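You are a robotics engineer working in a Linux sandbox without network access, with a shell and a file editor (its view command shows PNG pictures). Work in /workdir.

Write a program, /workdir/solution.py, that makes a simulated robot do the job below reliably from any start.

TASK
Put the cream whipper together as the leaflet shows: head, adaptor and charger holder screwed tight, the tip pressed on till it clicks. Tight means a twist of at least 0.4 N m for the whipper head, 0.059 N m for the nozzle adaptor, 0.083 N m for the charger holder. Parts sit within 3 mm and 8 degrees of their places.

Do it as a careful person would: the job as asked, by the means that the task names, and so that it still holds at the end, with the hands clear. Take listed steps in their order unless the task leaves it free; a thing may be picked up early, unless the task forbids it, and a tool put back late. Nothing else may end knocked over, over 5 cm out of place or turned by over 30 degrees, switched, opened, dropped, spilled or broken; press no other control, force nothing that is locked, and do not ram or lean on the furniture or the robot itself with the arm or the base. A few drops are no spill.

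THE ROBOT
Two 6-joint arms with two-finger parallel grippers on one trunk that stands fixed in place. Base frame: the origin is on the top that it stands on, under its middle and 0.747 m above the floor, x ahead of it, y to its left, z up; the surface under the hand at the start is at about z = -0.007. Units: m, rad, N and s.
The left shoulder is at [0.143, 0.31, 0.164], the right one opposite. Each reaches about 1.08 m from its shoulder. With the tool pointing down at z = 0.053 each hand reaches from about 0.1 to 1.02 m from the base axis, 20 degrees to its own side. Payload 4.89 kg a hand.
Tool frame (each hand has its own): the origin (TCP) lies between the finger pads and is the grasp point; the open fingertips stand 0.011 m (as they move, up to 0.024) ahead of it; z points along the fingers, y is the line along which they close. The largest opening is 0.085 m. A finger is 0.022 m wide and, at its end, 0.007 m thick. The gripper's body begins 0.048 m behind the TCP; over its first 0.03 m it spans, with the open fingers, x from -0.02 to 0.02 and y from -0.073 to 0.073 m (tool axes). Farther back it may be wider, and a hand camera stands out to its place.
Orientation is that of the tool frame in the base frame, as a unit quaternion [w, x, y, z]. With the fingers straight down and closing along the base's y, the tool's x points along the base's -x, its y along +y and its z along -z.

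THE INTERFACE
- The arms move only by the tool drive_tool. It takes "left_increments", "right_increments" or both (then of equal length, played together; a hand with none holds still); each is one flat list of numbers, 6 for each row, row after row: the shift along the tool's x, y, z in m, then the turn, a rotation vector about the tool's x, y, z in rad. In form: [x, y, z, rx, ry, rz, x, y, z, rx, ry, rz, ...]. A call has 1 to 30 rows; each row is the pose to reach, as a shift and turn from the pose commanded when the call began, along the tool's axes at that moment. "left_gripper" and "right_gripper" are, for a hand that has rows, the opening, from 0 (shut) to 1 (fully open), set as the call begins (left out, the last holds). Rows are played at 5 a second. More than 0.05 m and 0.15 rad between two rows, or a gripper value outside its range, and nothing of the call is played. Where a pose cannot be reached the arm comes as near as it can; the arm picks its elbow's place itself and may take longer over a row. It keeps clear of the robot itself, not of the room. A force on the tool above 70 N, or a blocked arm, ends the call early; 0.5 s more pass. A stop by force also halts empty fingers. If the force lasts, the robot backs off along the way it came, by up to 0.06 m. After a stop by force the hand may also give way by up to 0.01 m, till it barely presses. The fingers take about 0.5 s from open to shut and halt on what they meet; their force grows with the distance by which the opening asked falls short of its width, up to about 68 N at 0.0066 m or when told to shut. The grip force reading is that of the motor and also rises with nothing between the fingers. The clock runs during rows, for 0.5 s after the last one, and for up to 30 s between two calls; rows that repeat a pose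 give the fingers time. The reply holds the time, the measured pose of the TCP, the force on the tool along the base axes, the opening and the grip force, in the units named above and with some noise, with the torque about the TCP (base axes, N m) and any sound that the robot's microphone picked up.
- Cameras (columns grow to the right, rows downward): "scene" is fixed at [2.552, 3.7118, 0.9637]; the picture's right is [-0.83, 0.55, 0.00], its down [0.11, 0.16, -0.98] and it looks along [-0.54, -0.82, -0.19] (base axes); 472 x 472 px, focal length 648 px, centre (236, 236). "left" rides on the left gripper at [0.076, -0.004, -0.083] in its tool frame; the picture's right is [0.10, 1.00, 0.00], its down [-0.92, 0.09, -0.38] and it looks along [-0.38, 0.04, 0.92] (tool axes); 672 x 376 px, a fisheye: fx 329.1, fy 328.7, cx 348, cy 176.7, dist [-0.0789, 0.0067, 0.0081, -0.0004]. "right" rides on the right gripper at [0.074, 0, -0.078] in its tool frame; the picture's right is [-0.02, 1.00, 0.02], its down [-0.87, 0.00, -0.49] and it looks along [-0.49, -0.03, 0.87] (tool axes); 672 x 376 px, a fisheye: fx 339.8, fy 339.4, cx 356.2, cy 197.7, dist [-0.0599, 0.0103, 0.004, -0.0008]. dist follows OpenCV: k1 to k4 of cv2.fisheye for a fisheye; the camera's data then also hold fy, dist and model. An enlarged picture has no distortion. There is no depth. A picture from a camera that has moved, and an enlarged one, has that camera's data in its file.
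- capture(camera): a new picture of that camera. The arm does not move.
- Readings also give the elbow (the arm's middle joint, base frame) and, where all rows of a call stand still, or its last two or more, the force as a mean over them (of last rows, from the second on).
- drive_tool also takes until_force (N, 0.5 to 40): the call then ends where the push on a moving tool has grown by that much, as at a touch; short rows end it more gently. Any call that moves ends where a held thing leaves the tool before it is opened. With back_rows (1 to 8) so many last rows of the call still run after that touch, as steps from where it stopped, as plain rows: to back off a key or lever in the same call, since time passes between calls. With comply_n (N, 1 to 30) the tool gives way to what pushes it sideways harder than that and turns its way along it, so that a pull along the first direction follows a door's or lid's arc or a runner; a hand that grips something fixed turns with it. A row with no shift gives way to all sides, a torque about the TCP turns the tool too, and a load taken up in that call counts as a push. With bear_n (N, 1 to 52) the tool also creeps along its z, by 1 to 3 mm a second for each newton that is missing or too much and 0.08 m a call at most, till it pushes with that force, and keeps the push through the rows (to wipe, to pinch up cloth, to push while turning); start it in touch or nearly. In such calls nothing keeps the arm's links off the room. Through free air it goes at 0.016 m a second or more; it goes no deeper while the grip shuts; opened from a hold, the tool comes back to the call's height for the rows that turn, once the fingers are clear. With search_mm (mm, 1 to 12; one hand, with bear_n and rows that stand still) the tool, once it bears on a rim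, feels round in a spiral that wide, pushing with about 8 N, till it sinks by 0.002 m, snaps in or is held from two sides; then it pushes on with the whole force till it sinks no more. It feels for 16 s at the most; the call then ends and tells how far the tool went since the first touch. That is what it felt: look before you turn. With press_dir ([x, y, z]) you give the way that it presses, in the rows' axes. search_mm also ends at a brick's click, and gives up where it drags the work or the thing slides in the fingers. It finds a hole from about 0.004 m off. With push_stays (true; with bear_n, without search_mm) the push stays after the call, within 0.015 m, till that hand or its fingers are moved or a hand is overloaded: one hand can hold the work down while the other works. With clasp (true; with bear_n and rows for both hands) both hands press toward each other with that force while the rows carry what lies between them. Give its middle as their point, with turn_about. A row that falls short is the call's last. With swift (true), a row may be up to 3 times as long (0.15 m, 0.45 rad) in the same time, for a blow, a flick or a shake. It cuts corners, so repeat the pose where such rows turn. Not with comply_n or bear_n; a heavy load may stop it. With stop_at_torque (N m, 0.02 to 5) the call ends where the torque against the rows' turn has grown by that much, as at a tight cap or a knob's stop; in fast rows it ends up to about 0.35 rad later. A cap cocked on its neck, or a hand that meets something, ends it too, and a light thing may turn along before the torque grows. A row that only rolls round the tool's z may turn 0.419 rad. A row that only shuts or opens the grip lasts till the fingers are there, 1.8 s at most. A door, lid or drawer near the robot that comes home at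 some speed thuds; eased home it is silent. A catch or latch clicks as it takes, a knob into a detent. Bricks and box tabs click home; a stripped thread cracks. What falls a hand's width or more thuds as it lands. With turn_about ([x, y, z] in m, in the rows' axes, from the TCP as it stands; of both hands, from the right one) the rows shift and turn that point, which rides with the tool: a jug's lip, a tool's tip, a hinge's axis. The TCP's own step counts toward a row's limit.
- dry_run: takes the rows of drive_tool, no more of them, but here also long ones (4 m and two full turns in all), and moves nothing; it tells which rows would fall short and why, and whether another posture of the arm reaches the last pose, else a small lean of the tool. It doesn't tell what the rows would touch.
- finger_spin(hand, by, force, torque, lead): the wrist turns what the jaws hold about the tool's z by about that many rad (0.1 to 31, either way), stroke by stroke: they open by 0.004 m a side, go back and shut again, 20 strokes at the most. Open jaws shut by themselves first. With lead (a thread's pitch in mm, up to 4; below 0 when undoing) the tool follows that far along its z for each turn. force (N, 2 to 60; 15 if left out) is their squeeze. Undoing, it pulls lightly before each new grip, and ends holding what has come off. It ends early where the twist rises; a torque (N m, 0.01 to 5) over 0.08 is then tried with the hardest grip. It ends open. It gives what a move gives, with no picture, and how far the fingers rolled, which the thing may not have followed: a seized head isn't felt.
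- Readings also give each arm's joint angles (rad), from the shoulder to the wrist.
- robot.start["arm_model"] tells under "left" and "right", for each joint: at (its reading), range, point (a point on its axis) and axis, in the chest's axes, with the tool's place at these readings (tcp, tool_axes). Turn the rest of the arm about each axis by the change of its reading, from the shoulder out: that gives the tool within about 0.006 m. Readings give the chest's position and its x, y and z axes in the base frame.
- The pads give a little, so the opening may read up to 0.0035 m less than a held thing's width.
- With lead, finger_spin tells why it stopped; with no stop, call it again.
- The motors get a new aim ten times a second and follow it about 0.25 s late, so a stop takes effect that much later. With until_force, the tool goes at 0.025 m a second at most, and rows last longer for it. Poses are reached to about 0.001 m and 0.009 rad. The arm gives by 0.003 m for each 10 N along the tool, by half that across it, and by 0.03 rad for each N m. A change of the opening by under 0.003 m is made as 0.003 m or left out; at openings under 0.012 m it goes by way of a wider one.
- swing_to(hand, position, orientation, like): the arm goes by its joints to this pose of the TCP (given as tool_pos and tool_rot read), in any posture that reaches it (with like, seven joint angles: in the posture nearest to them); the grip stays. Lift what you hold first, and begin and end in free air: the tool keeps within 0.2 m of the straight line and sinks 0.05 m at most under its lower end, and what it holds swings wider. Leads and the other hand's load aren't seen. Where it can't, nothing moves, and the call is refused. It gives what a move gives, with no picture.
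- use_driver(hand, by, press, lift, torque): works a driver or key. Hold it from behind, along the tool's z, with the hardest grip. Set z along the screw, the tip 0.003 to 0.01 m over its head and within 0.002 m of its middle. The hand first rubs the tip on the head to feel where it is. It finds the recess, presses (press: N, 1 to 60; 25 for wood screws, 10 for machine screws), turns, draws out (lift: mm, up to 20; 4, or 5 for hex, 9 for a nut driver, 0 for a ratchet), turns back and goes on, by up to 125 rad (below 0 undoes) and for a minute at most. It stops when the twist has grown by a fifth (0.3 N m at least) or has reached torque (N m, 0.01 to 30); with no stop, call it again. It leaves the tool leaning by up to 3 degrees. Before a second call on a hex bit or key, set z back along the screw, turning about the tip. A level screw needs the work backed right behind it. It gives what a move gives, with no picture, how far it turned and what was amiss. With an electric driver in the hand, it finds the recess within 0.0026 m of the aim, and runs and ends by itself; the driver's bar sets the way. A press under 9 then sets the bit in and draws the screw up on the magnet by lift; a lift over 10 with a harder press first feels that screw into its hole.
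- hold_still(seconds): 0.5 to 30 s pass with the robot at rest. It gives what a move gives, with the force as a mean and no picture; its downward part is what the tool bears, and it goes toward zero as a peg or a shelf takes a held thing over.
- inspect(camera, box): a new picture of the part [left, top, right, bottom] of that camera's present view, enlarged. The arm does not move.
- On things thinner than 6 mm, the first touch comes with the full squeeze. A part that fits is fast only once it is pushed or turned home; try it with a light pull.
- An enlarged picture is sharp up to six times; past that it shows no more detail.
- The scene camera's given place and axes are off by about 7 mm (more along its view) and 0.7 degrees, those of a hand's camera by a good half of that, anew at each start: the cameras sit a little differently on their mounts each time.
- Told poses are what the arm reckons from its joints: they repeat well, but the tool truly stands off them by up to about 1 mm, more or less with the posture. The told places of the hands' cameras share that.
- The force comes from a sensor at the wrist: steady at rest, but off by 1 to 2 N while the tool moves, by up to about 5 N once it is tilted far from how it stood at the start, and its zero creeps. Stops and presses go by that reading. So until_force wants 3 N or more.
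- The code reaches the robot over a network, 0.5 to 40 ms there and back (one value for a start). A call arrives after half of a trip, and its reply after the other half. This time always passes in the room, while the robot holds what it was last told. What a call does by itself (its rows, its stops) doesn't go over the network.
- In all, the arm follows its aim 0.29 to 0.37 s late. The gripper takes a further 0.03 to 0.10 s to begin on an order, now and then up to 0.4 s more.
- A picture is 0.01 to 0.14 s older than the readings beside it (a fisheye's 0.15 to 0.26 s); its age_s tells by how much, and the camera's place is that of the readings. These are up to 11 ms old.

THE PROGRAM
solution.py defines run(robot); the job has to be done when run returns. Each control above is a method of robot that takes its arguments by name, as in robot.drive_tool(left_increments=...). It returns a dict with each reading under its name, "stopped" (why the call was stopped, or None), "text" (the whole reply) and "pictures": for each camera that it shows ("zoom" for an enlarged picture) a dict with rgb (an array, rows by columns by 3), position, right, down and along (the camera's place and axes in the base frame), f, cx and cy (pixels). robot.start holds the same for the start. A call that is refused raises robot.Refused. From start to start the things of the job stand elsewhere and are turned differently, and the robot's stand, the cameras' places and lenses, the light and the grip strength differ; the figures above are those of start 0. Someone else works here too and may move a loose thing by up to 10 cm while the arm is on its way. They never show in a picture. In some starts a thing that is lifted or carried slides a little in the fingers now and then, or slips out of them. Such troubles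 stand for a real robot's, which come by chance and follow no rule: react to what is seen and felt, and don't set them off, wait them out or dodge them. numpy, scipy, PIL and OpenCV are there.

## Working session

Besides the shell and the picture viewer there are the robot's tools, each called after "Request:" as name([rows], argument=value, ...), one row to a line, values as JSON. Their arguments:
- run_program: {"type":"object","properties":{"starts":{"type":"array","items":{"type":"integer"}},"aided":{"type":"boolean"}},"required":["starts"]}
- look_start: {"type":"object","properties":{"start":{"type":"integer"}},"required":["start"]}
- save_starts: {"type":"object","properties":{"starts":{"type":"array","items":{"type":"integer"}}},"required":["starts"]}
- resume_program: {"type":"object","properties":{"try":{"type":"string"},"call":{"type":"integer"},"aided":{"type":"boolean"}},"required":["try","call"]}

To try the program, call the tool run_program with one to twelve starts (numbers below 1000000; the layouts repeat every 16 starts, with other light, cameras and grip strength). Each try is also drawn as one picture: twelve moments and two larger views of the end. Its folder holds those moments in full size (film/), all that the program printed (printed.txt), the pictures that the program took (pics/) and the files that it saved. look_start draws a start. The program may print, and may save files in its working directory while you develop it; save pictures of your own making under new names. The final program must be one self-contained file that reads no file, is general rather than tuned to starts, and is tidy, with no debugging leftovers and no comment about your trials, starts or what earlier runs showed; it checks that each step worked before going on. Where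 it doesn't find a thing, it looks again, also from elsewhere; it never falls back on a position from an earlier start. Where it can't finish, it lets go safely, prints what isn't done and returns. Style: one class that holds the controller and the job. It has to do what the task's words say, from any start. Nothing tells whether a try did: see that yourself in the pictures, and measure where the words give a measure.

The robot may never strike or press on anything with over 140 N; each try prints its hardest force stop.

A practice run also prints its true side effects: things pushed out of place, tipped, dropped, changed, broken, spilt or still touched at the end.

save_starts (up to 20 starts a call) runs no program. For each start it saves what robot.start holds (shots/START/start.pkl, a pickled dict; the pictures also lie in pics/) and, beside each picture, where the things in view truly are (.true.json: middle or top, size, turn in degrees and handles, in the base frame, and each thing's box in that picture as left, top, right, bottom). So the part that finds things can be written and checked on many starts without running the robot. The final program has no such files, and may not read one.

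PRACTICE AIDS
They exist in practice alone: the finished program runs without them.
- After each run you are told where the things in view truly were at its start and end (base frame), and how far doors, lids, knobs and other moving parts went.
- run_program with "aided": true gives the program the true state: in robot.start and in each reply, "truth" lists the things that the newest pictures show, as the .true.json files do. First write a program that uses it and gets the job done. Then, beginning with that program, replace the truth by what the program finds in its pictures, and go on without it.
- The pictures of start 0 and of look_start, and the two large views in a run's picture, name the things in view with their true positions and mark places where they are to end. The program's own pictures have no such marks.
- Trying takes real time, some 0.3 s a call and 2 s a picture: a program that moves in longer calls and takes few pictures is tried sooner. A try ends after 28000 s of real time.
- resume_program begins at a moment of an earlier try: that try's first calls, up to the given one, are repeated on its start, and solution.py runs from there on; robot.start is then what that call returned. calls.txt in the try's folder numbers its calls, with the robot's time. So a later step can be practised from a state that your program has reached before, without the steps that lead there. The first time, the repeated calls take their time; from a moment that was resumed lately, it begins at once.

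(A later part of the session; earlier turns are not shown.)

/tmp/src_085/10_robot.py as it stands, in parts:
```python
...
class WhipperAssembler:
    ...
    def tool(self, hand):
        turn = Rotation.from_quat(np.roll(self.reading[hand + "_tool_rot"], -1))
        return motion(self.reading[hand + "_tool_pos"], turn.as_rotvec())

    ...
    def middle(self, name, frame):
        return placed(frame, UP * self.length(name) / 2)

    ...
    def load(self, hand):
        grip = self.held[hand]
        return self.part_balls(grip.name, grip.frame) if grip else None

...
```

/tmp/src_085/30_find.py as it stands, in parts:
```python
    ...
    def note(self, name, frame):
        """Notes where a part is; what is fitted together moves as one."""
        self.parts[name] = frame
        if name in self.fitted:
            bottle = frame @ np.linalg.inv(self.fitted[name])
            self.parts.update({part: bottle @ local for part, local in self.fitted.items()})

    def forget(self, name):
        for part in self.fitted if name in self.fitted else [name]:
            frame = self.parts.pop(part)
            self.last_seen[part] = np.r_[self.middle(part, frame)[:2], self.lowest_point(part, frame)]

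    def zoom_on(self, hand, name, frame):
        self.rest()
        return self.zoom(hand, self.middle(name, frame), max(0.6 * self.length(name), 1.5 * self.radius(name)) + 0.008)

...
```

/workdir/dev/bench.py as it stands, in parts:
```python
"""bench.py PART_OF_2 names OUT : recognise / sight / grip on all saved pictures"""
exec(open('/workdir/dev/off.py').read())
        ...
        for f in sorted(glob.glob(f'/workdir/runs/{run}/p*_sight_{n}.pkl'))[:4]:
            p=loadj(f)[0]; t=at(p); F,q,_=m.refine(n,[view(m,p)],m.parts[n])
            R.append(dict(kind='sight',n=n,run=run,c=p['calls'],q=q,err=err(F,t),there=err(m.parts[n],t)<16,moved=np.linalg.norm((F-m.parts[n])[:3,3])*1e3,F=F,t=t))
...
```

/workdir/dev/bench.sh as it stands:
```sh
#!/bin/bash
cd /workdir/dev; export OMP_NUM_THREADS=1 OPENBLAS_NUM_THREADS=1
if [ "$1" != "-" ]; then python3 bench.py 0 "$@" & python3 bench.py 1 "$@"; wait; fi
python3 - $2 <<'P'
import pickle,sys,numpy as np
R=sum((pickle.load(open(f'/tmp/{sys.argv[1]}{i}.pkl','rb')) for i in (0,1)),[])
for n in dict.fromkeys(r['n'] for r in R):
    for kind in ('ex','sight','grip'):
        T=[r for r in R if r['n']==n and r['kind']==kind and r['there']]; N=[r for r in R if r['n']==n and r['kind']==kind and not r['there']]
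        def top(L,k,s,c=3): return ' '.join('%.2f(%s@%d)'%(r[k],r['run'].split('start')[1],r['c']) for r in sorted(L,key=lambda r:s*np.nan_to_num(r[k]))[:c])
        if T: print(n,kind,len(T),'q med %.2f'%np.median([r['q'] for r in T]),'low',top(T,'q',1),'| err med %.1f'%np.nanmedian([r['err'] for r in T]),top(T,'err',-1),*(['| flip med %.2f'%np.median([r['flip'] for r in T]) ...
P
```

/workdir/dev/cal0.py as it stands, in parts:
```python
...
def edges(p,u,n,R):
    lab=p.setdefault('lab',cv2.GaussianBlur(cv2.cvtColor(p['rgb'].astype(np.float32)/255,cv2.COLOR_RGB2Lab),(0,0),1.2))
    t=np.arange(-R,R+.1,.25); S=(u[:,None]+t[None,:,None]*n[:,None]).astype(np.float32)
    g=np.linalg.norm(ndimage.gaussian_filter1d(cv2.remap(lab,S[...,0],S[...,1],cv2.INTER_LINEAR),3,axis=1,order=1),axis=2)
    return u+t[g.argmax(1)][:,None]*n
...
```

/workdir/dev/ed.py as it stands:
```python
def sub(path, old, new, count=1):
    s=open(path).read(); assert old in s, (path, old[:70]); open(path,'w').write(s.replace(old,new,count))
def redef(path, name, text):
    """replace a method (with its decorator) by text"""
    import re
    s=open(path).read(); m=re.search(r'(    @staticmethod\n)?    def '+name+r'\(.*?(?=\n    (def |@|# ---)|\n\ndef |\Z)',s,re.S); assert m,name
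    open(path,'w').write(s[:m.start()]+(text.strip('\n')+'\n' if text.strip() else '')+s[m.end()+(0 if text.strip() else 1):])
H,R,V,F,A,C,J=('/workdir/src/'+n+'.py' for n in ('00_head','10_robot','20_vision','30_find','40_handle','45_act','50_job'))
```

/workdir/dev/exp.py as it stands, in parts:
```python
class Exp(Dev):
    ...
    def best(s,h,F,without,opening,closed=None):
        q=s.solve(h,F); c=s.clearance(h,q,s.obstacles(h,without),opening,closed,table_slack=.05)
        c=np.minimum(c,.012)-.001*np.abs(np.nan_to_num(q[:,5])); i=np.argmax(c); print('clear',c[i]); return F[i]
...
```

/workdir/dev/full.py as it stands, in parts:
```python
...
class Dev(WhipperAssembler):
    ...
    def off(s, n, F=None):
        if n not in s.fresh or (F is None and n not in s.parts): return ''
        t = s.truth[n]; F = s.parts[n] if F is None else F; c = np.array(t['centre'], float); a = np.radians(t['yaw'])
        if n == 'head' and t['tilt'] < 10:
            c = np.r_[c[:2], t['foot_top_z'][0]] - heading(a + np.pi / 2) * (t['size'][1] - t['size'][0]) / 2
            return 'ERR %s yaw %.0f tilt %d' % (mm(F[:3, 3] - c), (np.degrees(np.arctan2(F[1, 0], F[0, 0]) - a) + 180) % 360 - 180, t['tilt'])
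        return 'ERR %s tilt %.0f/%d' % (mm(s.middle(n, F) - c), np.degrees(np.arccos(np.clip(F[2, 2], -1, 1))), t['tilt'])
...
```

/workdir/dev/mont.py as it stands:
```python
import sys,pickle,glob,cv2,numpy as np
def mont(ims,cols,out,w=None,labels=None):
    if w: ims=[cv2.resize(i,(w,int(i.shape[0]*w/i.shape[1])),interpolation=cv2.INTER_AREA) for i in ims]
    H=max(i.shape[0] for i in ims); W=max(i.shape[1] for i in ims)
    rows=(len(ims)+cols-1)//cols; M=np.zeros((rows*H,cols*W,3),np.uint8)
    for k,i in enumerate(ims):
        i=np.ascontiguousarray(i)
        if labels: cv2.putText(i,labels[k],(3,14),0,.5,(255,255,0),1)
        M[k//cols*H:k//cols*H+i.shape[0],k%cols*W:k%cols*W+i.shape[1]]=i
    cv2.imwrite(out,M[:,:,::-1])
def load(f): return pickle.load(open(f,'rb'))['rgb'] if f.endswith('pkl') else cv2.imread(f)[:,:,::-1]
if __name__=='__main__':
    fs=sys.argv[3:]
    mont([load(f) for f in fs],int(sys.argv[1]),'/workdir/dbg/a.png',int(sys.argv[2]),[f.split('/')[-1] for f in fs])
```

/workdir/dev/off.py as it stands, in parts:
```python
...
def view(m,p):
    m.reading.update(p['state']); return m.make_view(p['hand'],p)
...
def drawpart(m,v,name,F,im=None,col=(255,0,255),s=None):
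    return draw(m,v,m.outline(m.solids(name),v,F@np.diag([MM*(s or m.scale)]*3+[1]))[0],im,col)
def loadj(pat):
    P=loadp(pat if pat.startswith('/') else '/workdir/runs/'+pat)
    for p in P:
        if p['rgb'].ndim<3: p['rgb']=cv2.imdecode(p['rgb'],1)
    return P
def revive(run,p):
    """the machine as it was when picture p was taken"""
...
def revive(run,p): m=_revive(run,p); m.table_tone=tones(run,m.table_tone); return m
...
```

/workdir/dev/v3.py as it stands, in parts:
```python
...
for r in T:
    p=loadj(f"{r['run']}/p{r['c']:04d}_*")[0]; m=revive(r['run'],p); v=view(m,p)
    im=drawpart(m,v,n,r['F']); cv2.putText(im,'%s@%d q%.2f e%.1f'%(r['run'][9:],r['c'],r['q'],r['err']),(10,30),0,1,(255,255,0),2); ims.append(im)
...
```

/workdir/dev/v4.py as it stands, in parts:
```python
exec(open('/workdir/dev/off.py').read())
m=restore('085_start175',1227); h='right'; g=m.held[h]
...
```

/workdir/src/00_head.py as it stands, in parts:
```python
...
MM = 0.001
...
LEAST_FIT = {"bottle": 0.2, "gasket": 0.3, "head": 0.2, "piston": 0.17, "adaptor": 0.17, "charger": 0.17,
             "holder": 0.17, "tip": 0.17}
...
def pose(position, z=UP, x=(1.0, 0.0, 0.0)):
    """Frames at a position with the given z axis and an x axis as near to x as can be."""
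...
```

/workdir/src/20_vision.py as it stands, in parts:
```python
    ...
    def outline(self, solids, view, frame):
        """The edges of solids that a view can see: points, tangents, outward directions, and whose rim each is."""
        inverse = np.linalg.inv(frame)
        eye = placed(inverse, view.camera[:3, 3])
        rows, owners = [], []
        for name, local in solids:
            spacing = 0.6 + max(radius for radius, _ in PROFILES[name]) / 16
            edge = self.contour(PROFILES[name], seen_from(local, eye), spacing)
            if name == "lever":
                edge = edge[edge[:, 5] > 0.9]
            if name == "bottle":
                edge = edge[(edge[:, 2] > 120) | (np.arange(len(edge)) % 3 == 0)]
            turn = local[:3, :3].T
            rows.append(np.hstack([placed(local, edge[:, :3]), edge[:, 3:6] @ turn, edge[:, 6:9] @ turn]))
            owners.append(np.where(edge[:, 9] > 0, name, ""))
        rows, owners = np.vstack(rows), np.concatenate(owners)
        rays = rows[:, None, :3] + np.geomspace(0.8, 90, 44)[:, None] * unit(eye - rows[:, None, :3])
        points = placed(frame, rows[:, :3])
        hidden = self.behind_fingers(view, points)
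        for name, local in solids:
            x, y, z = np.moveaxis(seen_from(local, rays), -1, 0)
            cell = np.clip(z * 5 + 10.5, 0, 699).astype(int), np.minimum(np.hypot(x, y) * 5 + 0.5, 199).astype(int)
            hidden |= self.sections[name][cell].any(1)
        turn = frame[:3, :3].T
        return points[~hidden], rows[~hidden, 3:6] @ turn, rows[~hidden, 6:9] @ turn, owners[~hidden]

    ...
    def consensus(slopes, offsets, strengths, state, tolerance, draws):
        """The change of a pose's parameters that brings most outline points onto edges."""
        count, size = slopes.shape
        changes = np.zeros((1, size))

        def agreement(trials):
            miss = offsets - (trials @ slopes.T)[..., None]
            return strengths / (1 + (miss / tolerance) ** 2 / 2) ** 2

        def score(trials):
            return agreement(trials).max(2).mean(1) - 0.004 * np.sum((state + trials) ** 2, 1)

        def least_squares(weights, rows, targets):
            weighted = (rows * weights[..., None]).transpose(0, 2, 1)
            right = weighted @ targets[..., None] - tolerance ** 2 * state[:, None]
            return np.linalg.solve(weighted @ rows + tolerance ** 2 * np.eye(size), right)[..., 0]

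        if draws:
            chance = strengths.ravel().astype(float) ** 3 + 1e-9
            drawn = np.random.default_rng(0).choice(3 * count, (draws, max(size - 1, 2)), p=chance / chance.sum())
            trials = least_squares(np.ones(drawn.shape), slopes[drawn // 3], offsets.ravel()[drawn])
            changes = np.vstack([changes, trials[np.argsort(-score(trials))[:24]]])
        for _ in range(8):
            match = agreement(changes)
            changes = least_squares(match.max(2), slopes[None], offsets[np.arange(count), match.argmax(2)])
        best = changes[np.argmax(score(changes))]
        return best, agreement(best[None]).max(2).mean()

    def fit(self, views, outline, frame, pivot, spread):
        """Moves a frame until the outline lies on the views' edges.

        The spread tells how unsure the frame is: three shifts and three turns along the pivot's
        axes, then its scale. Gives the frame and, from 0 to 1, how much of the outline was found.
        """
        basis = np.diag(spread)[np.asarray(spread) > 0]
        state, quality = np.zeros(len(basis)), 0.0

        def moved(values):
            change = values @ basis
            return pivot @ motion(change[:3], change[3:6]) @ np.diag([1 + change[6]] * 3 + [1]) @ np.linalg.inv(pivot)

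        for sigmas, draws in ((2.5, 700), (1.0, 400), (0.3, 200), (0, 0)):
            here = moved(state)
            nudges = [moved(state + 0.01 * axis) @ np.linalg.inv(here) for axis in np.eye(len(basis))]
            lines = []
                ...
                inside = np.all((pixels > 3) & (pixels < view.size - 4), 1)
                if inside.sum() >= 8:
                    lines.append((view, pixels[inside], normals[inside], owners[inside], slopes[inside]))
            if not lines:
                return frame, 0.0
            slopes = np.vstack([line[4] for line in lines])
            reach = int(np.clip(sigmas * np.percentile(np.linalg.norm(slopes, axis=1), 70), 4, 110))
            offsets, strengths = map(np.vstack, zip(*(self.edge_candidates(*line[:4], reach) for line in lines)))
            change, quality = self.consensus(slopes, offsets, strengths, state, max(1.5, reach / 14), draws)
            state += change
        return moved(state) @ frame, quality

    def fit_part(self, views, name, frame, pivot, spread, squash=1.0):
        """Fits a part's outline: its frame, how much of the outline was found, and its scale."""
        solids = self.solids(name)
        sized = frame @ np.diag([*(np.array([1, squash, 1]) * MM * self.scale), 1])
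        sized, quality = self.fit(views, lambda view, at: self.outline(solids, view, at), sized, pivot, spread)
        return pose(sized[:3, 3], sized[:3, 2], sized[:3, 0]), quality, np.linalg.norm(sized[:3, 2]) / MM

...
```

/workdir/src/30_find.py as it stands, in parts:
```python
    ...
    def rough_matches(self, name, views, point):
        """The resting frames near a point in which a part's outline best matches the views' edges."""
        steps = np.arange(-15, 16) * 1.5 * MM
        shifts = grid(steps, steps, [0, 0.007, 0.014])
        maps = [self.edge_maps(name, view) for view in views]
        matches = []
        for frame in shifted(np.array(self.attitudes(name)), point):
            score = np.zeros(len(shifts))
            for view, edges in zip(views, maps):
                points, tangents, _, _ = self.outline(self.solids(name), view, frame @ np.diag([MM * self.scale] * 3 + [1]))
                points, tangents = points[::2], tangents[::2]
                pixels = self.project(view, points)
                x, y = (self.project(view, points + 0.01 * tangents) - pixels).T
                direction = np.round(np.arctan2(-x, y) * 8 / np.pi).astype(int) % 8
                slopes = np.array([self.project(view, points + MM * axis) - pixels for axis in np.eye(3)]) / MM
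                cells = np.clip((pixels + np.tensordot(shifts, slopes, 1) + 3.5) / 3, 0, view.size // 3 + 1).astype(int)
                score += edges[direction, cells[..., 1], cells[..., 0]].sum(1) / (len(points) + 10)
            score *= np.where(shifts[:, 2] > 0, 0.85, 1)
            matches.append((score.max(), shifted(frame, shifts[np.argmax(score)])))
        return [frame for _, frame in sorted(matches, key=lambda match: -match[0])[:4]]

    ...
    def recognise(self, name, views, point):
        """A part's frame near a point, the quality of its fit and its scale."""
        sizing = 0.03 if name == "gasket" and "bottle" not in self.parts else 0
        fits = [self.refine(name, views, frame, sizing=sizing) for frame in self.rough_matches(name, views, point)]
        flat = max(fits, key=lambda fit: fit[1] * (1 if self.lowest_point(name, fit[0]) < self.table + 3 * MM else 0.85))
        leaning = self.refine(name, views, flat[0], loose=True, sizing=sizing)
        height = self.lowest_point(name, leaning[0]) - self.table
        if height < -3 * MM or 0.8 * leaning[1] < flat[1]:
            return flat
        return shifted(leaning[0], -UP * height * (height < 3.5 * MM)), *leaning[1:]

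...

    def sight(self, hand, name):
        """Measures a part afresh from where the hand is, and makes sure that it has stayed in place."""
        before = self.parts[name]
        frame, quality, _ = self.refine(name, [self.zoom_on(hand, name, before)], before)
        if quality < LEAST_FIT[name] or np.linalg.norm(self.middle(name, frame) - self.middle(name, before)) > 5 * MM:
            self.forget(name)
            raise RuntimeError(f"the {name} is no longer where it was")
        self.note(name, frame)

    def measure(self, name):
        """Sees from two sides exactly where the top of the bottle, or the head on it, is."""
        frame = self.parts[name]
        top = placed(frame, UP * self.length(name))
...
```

View /workdir/dbg/a.png

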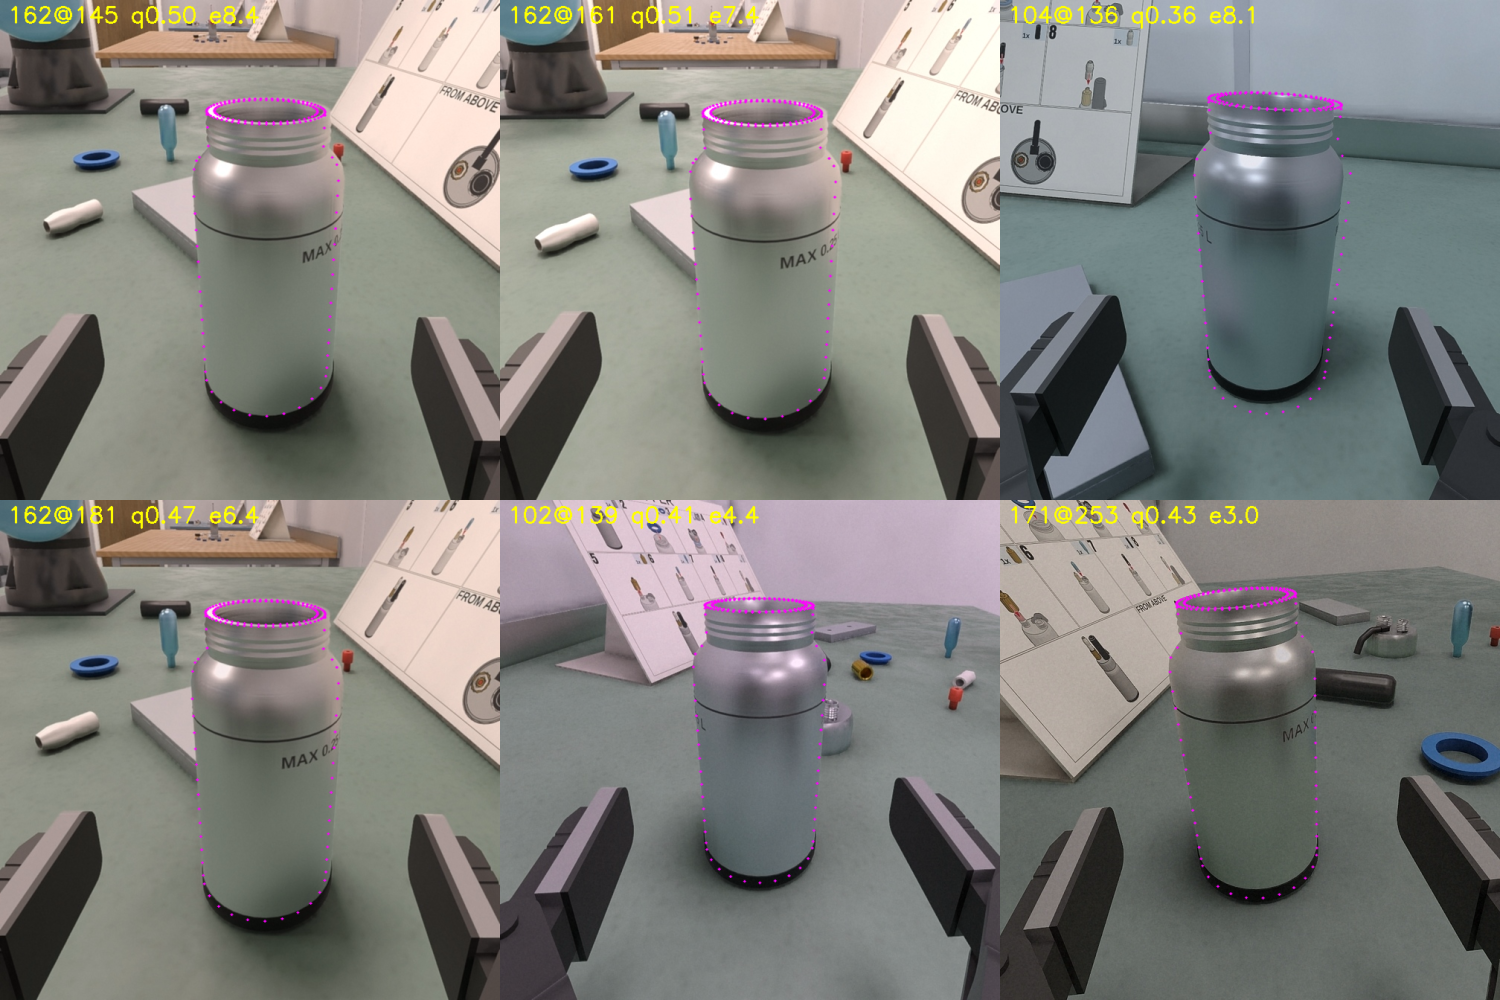

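```bash
cd /workdir/dev && cp -r ../src /tmp/src_088 && python3 - <<'P'
exec(open('ed.py').read())
sub(V,'''            if name == "bottle":
                edge = edge[(edge[:, 2] > 120) | (np.arange(len(edge)) % 3 == 0)]''','''            if name == "bottle" and eye[2] - 122 > 0.6 * np.hypot(*eye[:2]):
                edge = edge[(edge[:, 2] > 120) | (np.arange(len(edge)) % 3 == 0)]''')
redef(F,'refine','''
    def refine(self, name, views, frame, rise=0.0, lean=0.0, sizing=0.0):
        """Fits a resting part; its height, its tilt and its size may be unsure, too."""
        turn = 0.08 if name == "head" or abs(frame[2, 2]) < 0.999 else 0
        spread = [2 * MM, 2 * MM, rise, lean, lean, turn, sizing]
        return self.fit_part(views, name, frame, pose(self.middle(name, frame)), spread)
''')
sub(F,'self.refine(name, views, flat[0], loose=True, sizing=sizing)','self.refine(name, views, flat[0], 2 * MM, 0.1, sizing)')
redef(F,'sight','''
    def sight(self, hand, name):
        """Measures a part afresh from where the hand is, and makes sure that it has stayed in place."""
        before, from_side = self.parts[name], self.tool(hand)[2, 2] > -0.2
        frame, quality, _ = self.refine(name, [self.zoom_on(hand, name, before)], before, 2 * MM * from_side)
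        frame[2, 3] = before[2, 3]
        moved = np.linalg.norm(self.middle(name, frame) - self.middle(name, before))
        if quality < LEAST_FIT[name] * (1 - self.variety / 2) or moved > (5 + 10 * self.variety) * MM:
            self.forget(name)
            raise RuntimeError(f"the {name} is no longer where it was")
        self.note(name, frame)
''')
s=open('bench.py').read()
s=s.replace("F,q,_=m.refine(n,[view(m,p)],m.parts[n])","v=view(m,p); F,q,_=m.refine(n,[v],m.parts[n],.002*(v.tool[2,2]>-.2)); F[2,3]=m.parts[n][2,3]")
open('bench.py','w').write(s)
P
./bench.sh bottle,head G
```

```text
bottle ex 53 q med 0.55 low 0.34(99@82) 0.39(107@84) 0.40(99@129) | err med 0.7 1.74(99@129) 1.41(99@82) 1.24(162@173) | flip med 0.00 0.00(102@83) 0.00(102@130) 0.00(104@81) | false 0.19(100@139) 0.15(100@83) 0.10(100@132)
bottle sight 48 q med 0.54 low 0.40(169@113) 0.41(101@162) 0.42(172@193) | err med 0.8 2.42(104@107) 1.93(99@108) 1.87(173@152)
bottle grip 45 q med 0.59 low 0.49(161@147) 0.53(103@118) 0.54(161@144) | err med 0.8 2.09(108@120) 1.69(102@116) 1.65(108@117)
head ex 30 q med 0.39 low 0.28(99@103) 0.31(163@103) 0.32(107@105) | err med 13.8 15.03(104@276) 14.64(110@248) 14.62(110@103) | flip med 0.00 0.00(100@206) 0.00(102@104) 0.00(104@102) | false 0.11(171@189) 0.09(171@171) 0.05(171@180)
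head sight 35 q med 0.46 low 0.38(104@290) 0.40(99@238) 0.41(98@233) | err med 14.0 15.24(174@251) 15.21(174@219) 14.99(110@226)
head grip 47 q med 0.53 low 0.44(174@229) 0.44(104@301) 0.45(163@197) | err med 13.9 15.35(110@233) 15.24(174@261) 15.21(161@229)
```

```bash
cd /workdir/dev && ./bench.sh tip,gasket,piston,adaptor,charger H && python3 - <<'P'
import pickle,numpy as np
for o in 'HE':
    R=sum((pickle.load(open(f'/tmp/{o}{i}.pkl','rb')) for i in (0,1)),[])
    for r in R:
        if r['kind']=='ex' and not r['there'] and r['q']>.14: print(r['n'],r['run'],r['c'],round(r['q'],2),round(r['err'],1))
P
```

```text
tip ex 40 q med 0.46 low 0.24(163@603) 0.26(169@602) 0.28(173@664) | err med 0.8 2.41(173@728) 2.14(173@797) 1.81(173@639) | flip med 0.52 0.81(174@130) 0.70(110@96) 0.68(161@123) | false 0.26(108@1082) 0.24(175@621) 0.22(170@139)
tip sight 28 q med 0.44 low 0.35(163@614) 0.36(175@547) 0.36(169@686) | err med 0.9 3.69(173@676) 2.31(163@581) 2.15(173@643)
tip grip 50 q med 0.35 low 0.15(175@554) 0.16(175@528) 0.21(174@636) | err med 0.9 2.66(175@528) 2.47(173@683) 1.98(173@650)
gasket ex 45 q med 0.53 low 0.21(174@55) 0.22(174@82) 0.42(107@56) | err med 1.0 5.86(174@82) 5.77(174@55) 1.88(173@200) | flip med 0.00 0.00(100@53) 0.00(102@53) 0.00(104@53) | false 0.01(107@143)
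gasket sight 30 q med 0.71 low 0.34(110@196) 0.50(99@151) 0.51(99@199) | err med 0.9 3.63(110@196) 2.39(99@199) 2.36(99@151) | false 0.00(107@135)
gasket grip 51 q med 0.61 low 0.15(101@188) 0.48(172@171) 0.49(172@175) | err med 1.3 3.50(110@164) 3.10(99@210) 2.96(108@220)
piston ex 24 q med 0.37 low 0.31(99@61) 0.31(170@61) 0.31(162@60) | err med 0.7 1.68(105@60) 1.51(167@60) 1.44(162@60) | flip med 0.00 0.00(100@60) 0.00(102@62) 0.00(104@60)
piston sight 19 q med 0.43 low 0.34(98@347) 0.38(160@408) 0.38(174@361) | err med 0.9 2.01(99@529) 1.68(98@347) 1.54(108@475)
piston grip 38 q med 0.40 low 0.26(170@380) 0.29(101@322) 0.31(170@383) | err med 1.1 2.24(173@366) 2.21(171@436) 2.11(170@383)
adaptor ex 34 q med 0.32 low 0.25(169@72) 0.26(101@67) 0.27(105@69) | err med 0.7 1.99(99@68) 1.76(167@67) 1.45(172@67) | flip med 0.44 0.52(100@67) 0.51(172@414) 0.50(107@70) | false 0.01(104@522) 0.01(110@403) 0.01(161@364)
adaptor sight 25 q med 0.35 low 0.25(100@396) 0.26(172@425) 0.26(167@474) | err med 1.0 2.42(104@564) 2.00(99@568) 1.68(171@467) | false 0.01(104@513) 0.01(110@393)
adaptor grip 49 q med 0.38 low 0.28(100@406) 0.29(100@403) 0.30(104@573) | err med 1.1 2.82(100@440) 2.73(102@327) 2.14(102@324)
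charger ex 27 q med 0.38 low 0.24(99@75) 0.25(162@74) 0.28(163@75) | err med 0.7 1.61(163@75) 1.48(99@75) 1.20(174@108) | flip med 0.00 0.52(110@75) 0.48(172@556) 0.47(108@619) | false 0.06(108@595)
charger sight 21 q med 0.43 low 0.23(174@451) 0.32(104@613) 0.33(108@560) | err med 0.8 3.20(104@613) 2.14(99@679) 1.88(108@560)
charger grip 41 q med 0.40 low 0.13(108@567) 0.22(163@430) 0.25(171@542) | err med 1.0 8.22(108@571) 5.61(108@567) 3.43(171@542)
tip 085_start160 182 0.22 159.9
tip 085_start160 189 0.17 215.1
tip 085_start170 139 0.22 292.3
tip 067_start108 1082 0.26 294.2
tip 085_start175 621 0.24 356.6
holder 085_start160 157 0.15 736.1
holder 085_start167 107 0.19 499.6
holder 085_start172 116 0.17 156.4
holder 085_start161 96 0.18 582.2
holder 085_start161 105 0.18 664.1
holder 085_start171 101 0.15 519.9
```

```bash
cd /workdir/dev && cat > v5.py <<'P'
exec(open('/workdir/dev/off.py').read())
R=sum((pickle.load(open(f'/tmp/{o}{i}.pkl','rb')) for i in (0,1) for o in sys.argv[1]),[])
ims=[]
for a in sys.argv[2:]:
    st,c=a.split('@'); r=[r for r in R if r['run'].endswith('start'+st) and r['c']==int(c)][0]
    p=loadj(f"{r['run']}/p{r['c']:04d}_*")[0]; m=revive(r['run'],p); v=view(m,p)
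    im=drawpart(m,v,r['n'],r['F']); cv2.putText(im,'%s %s q%.2f e%.1f'%(r['n'],a,r['q'],r['err']),(10,30),0,1,(255,255,0),2); ims.append(im)
ims+=[ims[0]*0]*(-len(ims)%4)
cv2.imwrite('/workdir/dbg/a.png',np.vstack([np.hstack([cv2.resize(i,(420,420),interpolation=cv2.INTER_AREA) for i in ims[k:k+4]]) for k in range(0,len(ims),4)])[...,::-1])
P
python3 v5.py HE 160@182 170@139 108@1082 175@621 167@107 161@96 174@55 174@82 101@188 108@567 108@571 163@603; grep -h "gasket" ../runs/085_start174/log.txt | head -8 | cut -c1-200
```

```text
#55 examine gasket (291.6 -231.5 -8.6) False [0.21, 0.21, 0.18, 0.18, 0.21]  scale 1.050
#82 examine gasket (293.7 -234.9 -8.6) True [0.22, 0.22, 0.19, 0.5, 0.56] ERR (0.3 0.3 -0.7) tilt 0/0 scale 1.114
#184 TAKE right gasket lean 0 to axis 0
#190 sight right gasket [0.5] (-0.2 -0.4 0.0) ERR (0.1 -0.1 -0.7) tilt 0/0
#197 grip gasket [0.53, 0.54] (1.1 0.1 -1.9) 0.6deg ERR (-1.3 0.2 0.9) tilt 1/0
#200 grip gasket [0.57, 0.58] (0.4 0.0 -0.5) 0.4deg ERR (-1.2 -0.2 1.4) tilt 0/1
#205 foot gasket (0.4 0.1 2.3)
#205 foot gasket (0.4 0.1 2.3)
```

View /workdir/dbg/a.png

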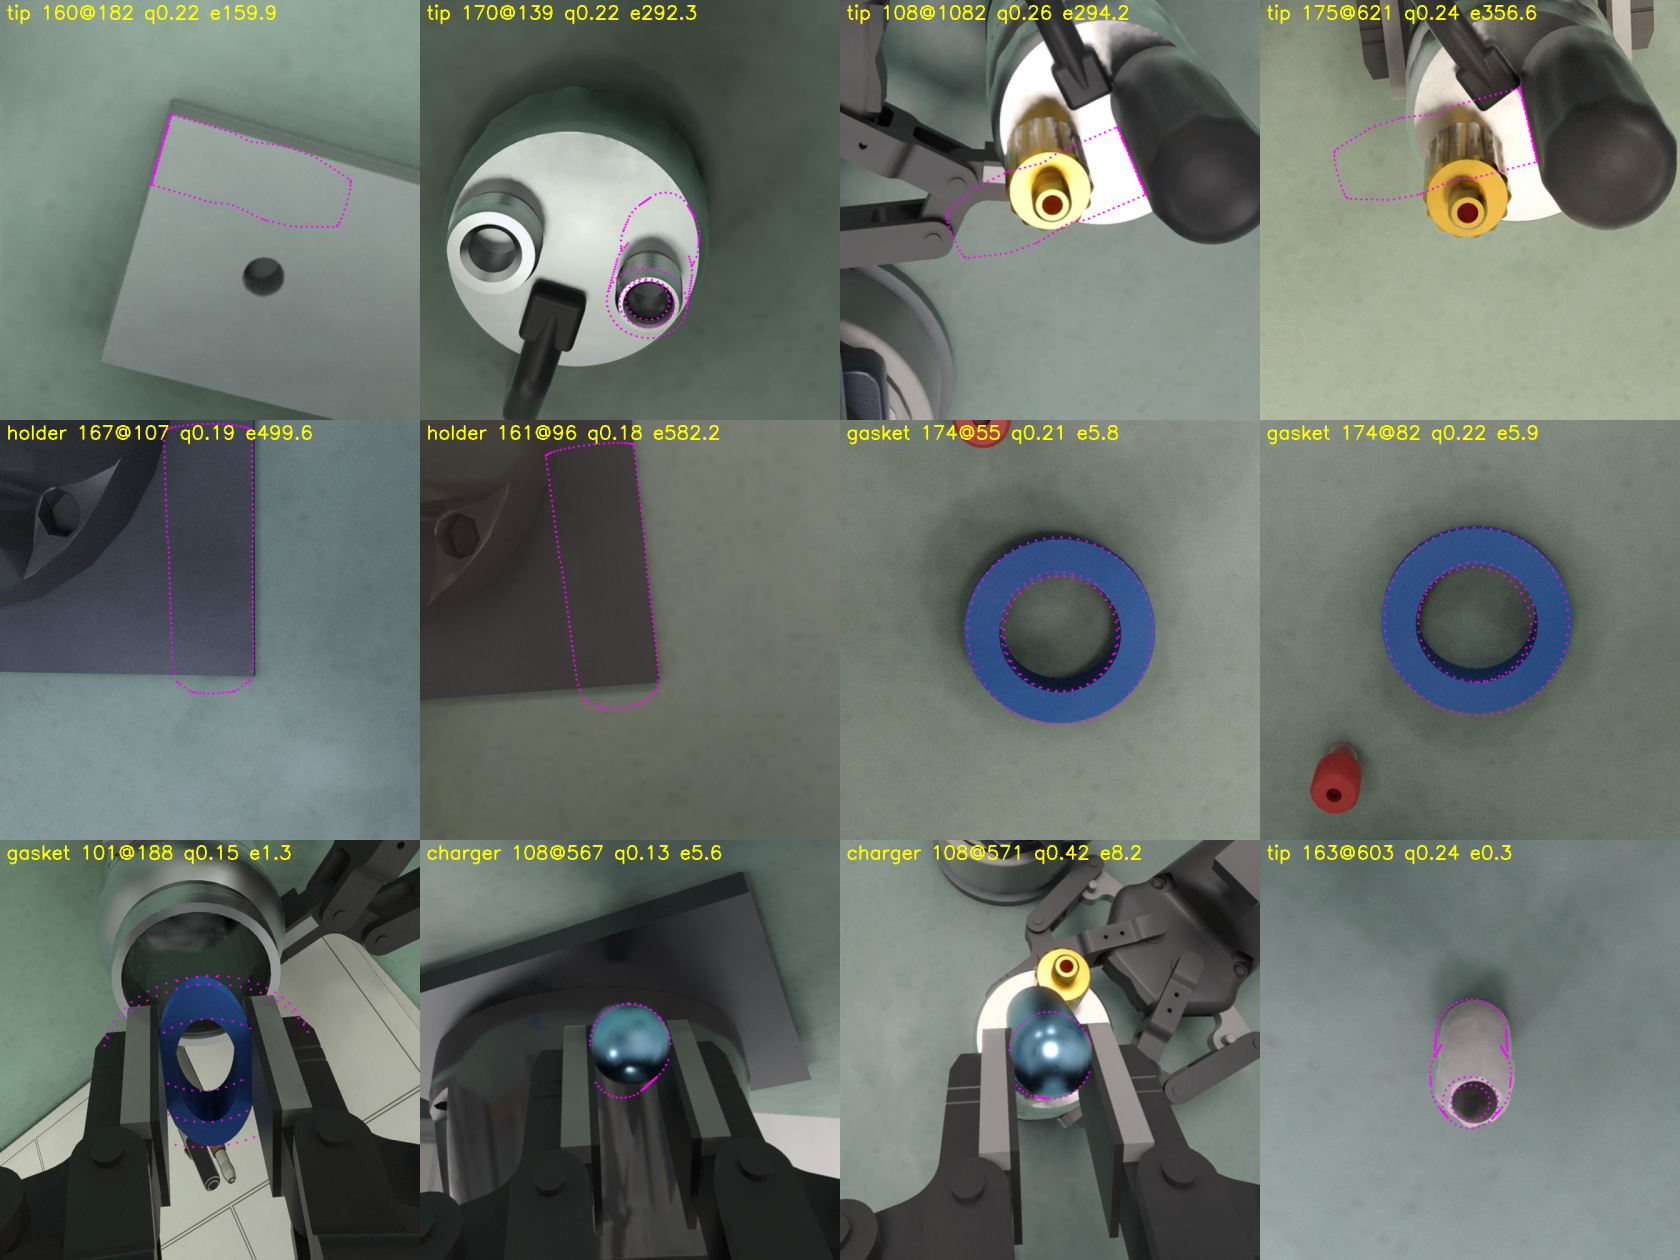

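```bash
cd /workdir/dev && python3 - <<'P'
exec(open('ed.py').read())
sub(V,'''        """The change of a pose's parameters that brings most outline points onto edges."""''','''        """The change of a pose's parameters that brings most outline points onto edges, and how well each lies."""''')
sub(V,'return best, agreement(best[None]).max(2).mean()','return best, agreement(best[None]).max(2)[0]')
sub(V,'''            change, quality = self.consensus(slopes, offsets, strengths, state, max(1.5, reach / 14), draws)
            state += change
        return moved(state) @ frame, quality''','''            change, found = self.consensus(slopes, offsets, strengths, state, max(1.5, reach / 14), draws)
            state += change
        one_sided = np.linalg.norm(found @ np.vstack([line[2] @ line[0].camera[:3, :2].T for line in lines]))
        return moved(state) @ frame, (found.sum() - 0.8 * one_sided) / len(found)''')
sub(V,'        state, quality = np.zeros(len(basis)), 0.0\n','        state = np.zeros(len(basis))\n')
sub(V,'from 0 to 1, how much of the outline was found.\n        """','from 0 to 1, how well the outline shows all round.\n        """')
sub(F,'''        return [frame for _, frame in sorted(matches, key=lambda match: -match[0])[:4]]''','''        chosen = [frame for _, frame in matches[:2 * (name != "head")]]
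        for _, frame in sorted(matches, key=lambda match: -match[0]):
            if all(np.abs(frame - other)[:3, :3].max() > 0.2 for other in chosen):
                chosen.append(frame)
        return chosen[:5]''')
sub(F,'''"""The resting frames near a point in which a part's outline best matches the views' edges."""''','''"""A few different resting frames near a point in which a part's outline best matches the views' edges."""''')
P
time ./bench.sh tip,holder,gasket,piston,adaptor,charger,bottle,head I
```

```text
tip ex 40 q med 0.43 low 0.23(163@603) 0.24(173@664) 0.25(169@602) | err med 0.8 2.41(173@728) 2.14(173@797) 2.01(173@639) | flip med 0.46 0.68(161@123) 0.59(173@664) 0.59(174@130) | false 0.16(170@139) 0.11(173@102) 0.10(160@175)
tip sight 28 q med 0.36 low 0.27(175@547) 0.29(174@629) 0.30(175@521) | err med 0.9 3.69(173@676) 2.31(163@581) 2.15(173@643)
tip grip 50 q med 0.27 low 0.10(175@554) 0.14(175@528) 0.16(170@938) | err med 0.9 2.47(173@683) 2.42(163@588) 2.09(169@647)
holder ex 37 q med 0.31 low 0.18(100@192) 0.23(161@88) 0.24(110@89) | err med 0.8 1.62(173@492) 1.57(174@123) 1.47(167@90) | flip med 0.56 0.94(108@91) 0.80(160@148) 0.80(175@92) | false 0.08(172@116) 0.05(172@109) 0.05(167@107)
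holder sight 26 q med 0.24 low 0.10(170@577) 0.19(167@564) 0.19(169@436) | err med 0.9 4.43(170@577) 3.60(167@564) 3.36(170@500)
holder grip 42 q med 0.29 low 0.14(175@409) 0.15(161@500) 0.17(171@573) | err med 1.3 5.86(160@723) 3.41(167@620) 3.35(160@727)
gasket ex 45 q med 0.53 low 0.37(108@299) 0.38(107@56) 0.38(108@202) | err med 1.0 1.88(173@200) 1.85(173@54) 1.62(108@237) | flip med 0.00 0.00(100@53) 0.00(102@53) 0.00(104@53) | false 0.00(107@143)
gasket sight 30 q med 0.62 low 0.28(110@196) 0.40(99@151) 0.42(99@199) | err med 0.9 3.63(110@196) 2.39(99@199) 2.36(99@151) | false 0.00(107@135)
gasket grip 51 q med 0.55 low 0.09(101@188) 0.42(172@171) 0.43(172@175) | err med 1.3 3.50(110@164) 3.10(99@210) 2.96(108@220)
piston ex 24 q med 0.35 low 0.27(107@63) 0.29(170@61) 0.29(99@61) | err med 0.6 1.68(105@60) 1.51(167@60) 1.44(162@60) | flip med 0.00 0.00(100@60) 0.00(102@62) 0.00(104@60)
piston sight 19 q med 0.41 low 0.29(98@347) 0.34(160@408) 0.36(102@279) | err med 0.9 2.01(99@529) 1.68(98@347) 1.54(108@475)
piston grip 38 q med 0.34 low 0.23(170@380) 0.24(101@322) 0.27(174@368) | err med 1.1 2.24(173@366) 2.21(171@436) 2.11(170@383)
adaptor ex 34 q med 0.29 low 0.20(173@71) 0.22(104@67) 0.22(99@68) | err med 0.8 10.41(173@71) 1.76(167@67) 1.45(172@67) | flip med 0.43 0.61(172@67) 0.56(100@67) 0.50(171@72) | false 0.01(104@522) 0.01(110@403) 0.01(161@364)
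adaptor sight 25 q med 0.32 low 0.17(172@425) 0.17(167@474) 0.18(100@396) | err med 1.0 2.42(104@564) 2.00(99@568) 1.68(171@467) | false 0.01(104@513) 0.00(110@393)
adaptor grip 49 q med 0.33 low 0.21(100@406) 0.22(100@403) 0.25(163@377) | err med 1.1 4.60(100@403) 4.52(100@406) 2.82(100@440)
charger ex 27 q med 0.35 low 0.24(162@74) 0.25(173@79) 0.26(107@77) | err med 0.7 1.61(163@75) 1.20(174@108) 1.16(105@76) | flip med 0.00 0.52(110@75) 0.47(172@556) 0.46(108@77) | false 0.05(108@595)
charger sight 21 q med 0.38 low 0.17(174@451) 0.21(108@560) 0.27(104@613) | err med 0.8 3.20(104@613) 2.14(99@679) 1.88(108@560)
charger grip 41 q med 0.33 low 0.08(108@567) 0.16(108@571) 0.20(163@430) | err med 1.0 7.60(108@571) 7.54(108@567) 2.28(171@542)
bottle ex 53 q med 0.53 low 0.32(99@82) 0.34(107@84) 0.38(99@129) | err med 0.7 1.74(99@129) 1.41(99@82) 1.24(162@173) | flip med 0.00 0.00(102@83) 0.00(102@130) 0.00(104@81) | false 0.12(100@139) 0.05(100@146) 0.05(100@99)
bottle sight 48 q med 0.44 low 0.30(172@193) 0.33(108@331) 0.34(102@139) | err med 0.8 2.42(104@107) 1.93(99@108) 1.87(173@152)
bottle grip 45 q med 0.54 low 0.43(161@147) 0.45(103@118) 0.45(172@145) | err med 0.8 2.09(108@120) 1.69(102@116) 1.65(108@117)
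head ex 30 q med 0.38 low 0.27(99@103) 0.30(107@105) 0.31(163@103) | err med 13.8 15.03(104@276) 14.64(110@248) 14.62(110@103) | flip med 0.00 0.00(100@206) 0.00(102@104) 0.00(104@102) | false 0.03(171@180) 0.03(171@189) 0.03(171@171)
head sight 35 q med 0.43 low 0.33(104@290) 0.35(174@219) 0.35(110@226) | err med 14.0 15.24(174@251) 15.21(174@219) 14.99(110@226)
head grip 47 q med 0.43 low 0.26(174@229) 0.27(174@226) 0.27(110@237) | err med 13.9 15.35(110@233) 15.24(174@261) 15.21(161@229)
real	7m14.594s
user	13m32.763s
sys	0m2.204s
```

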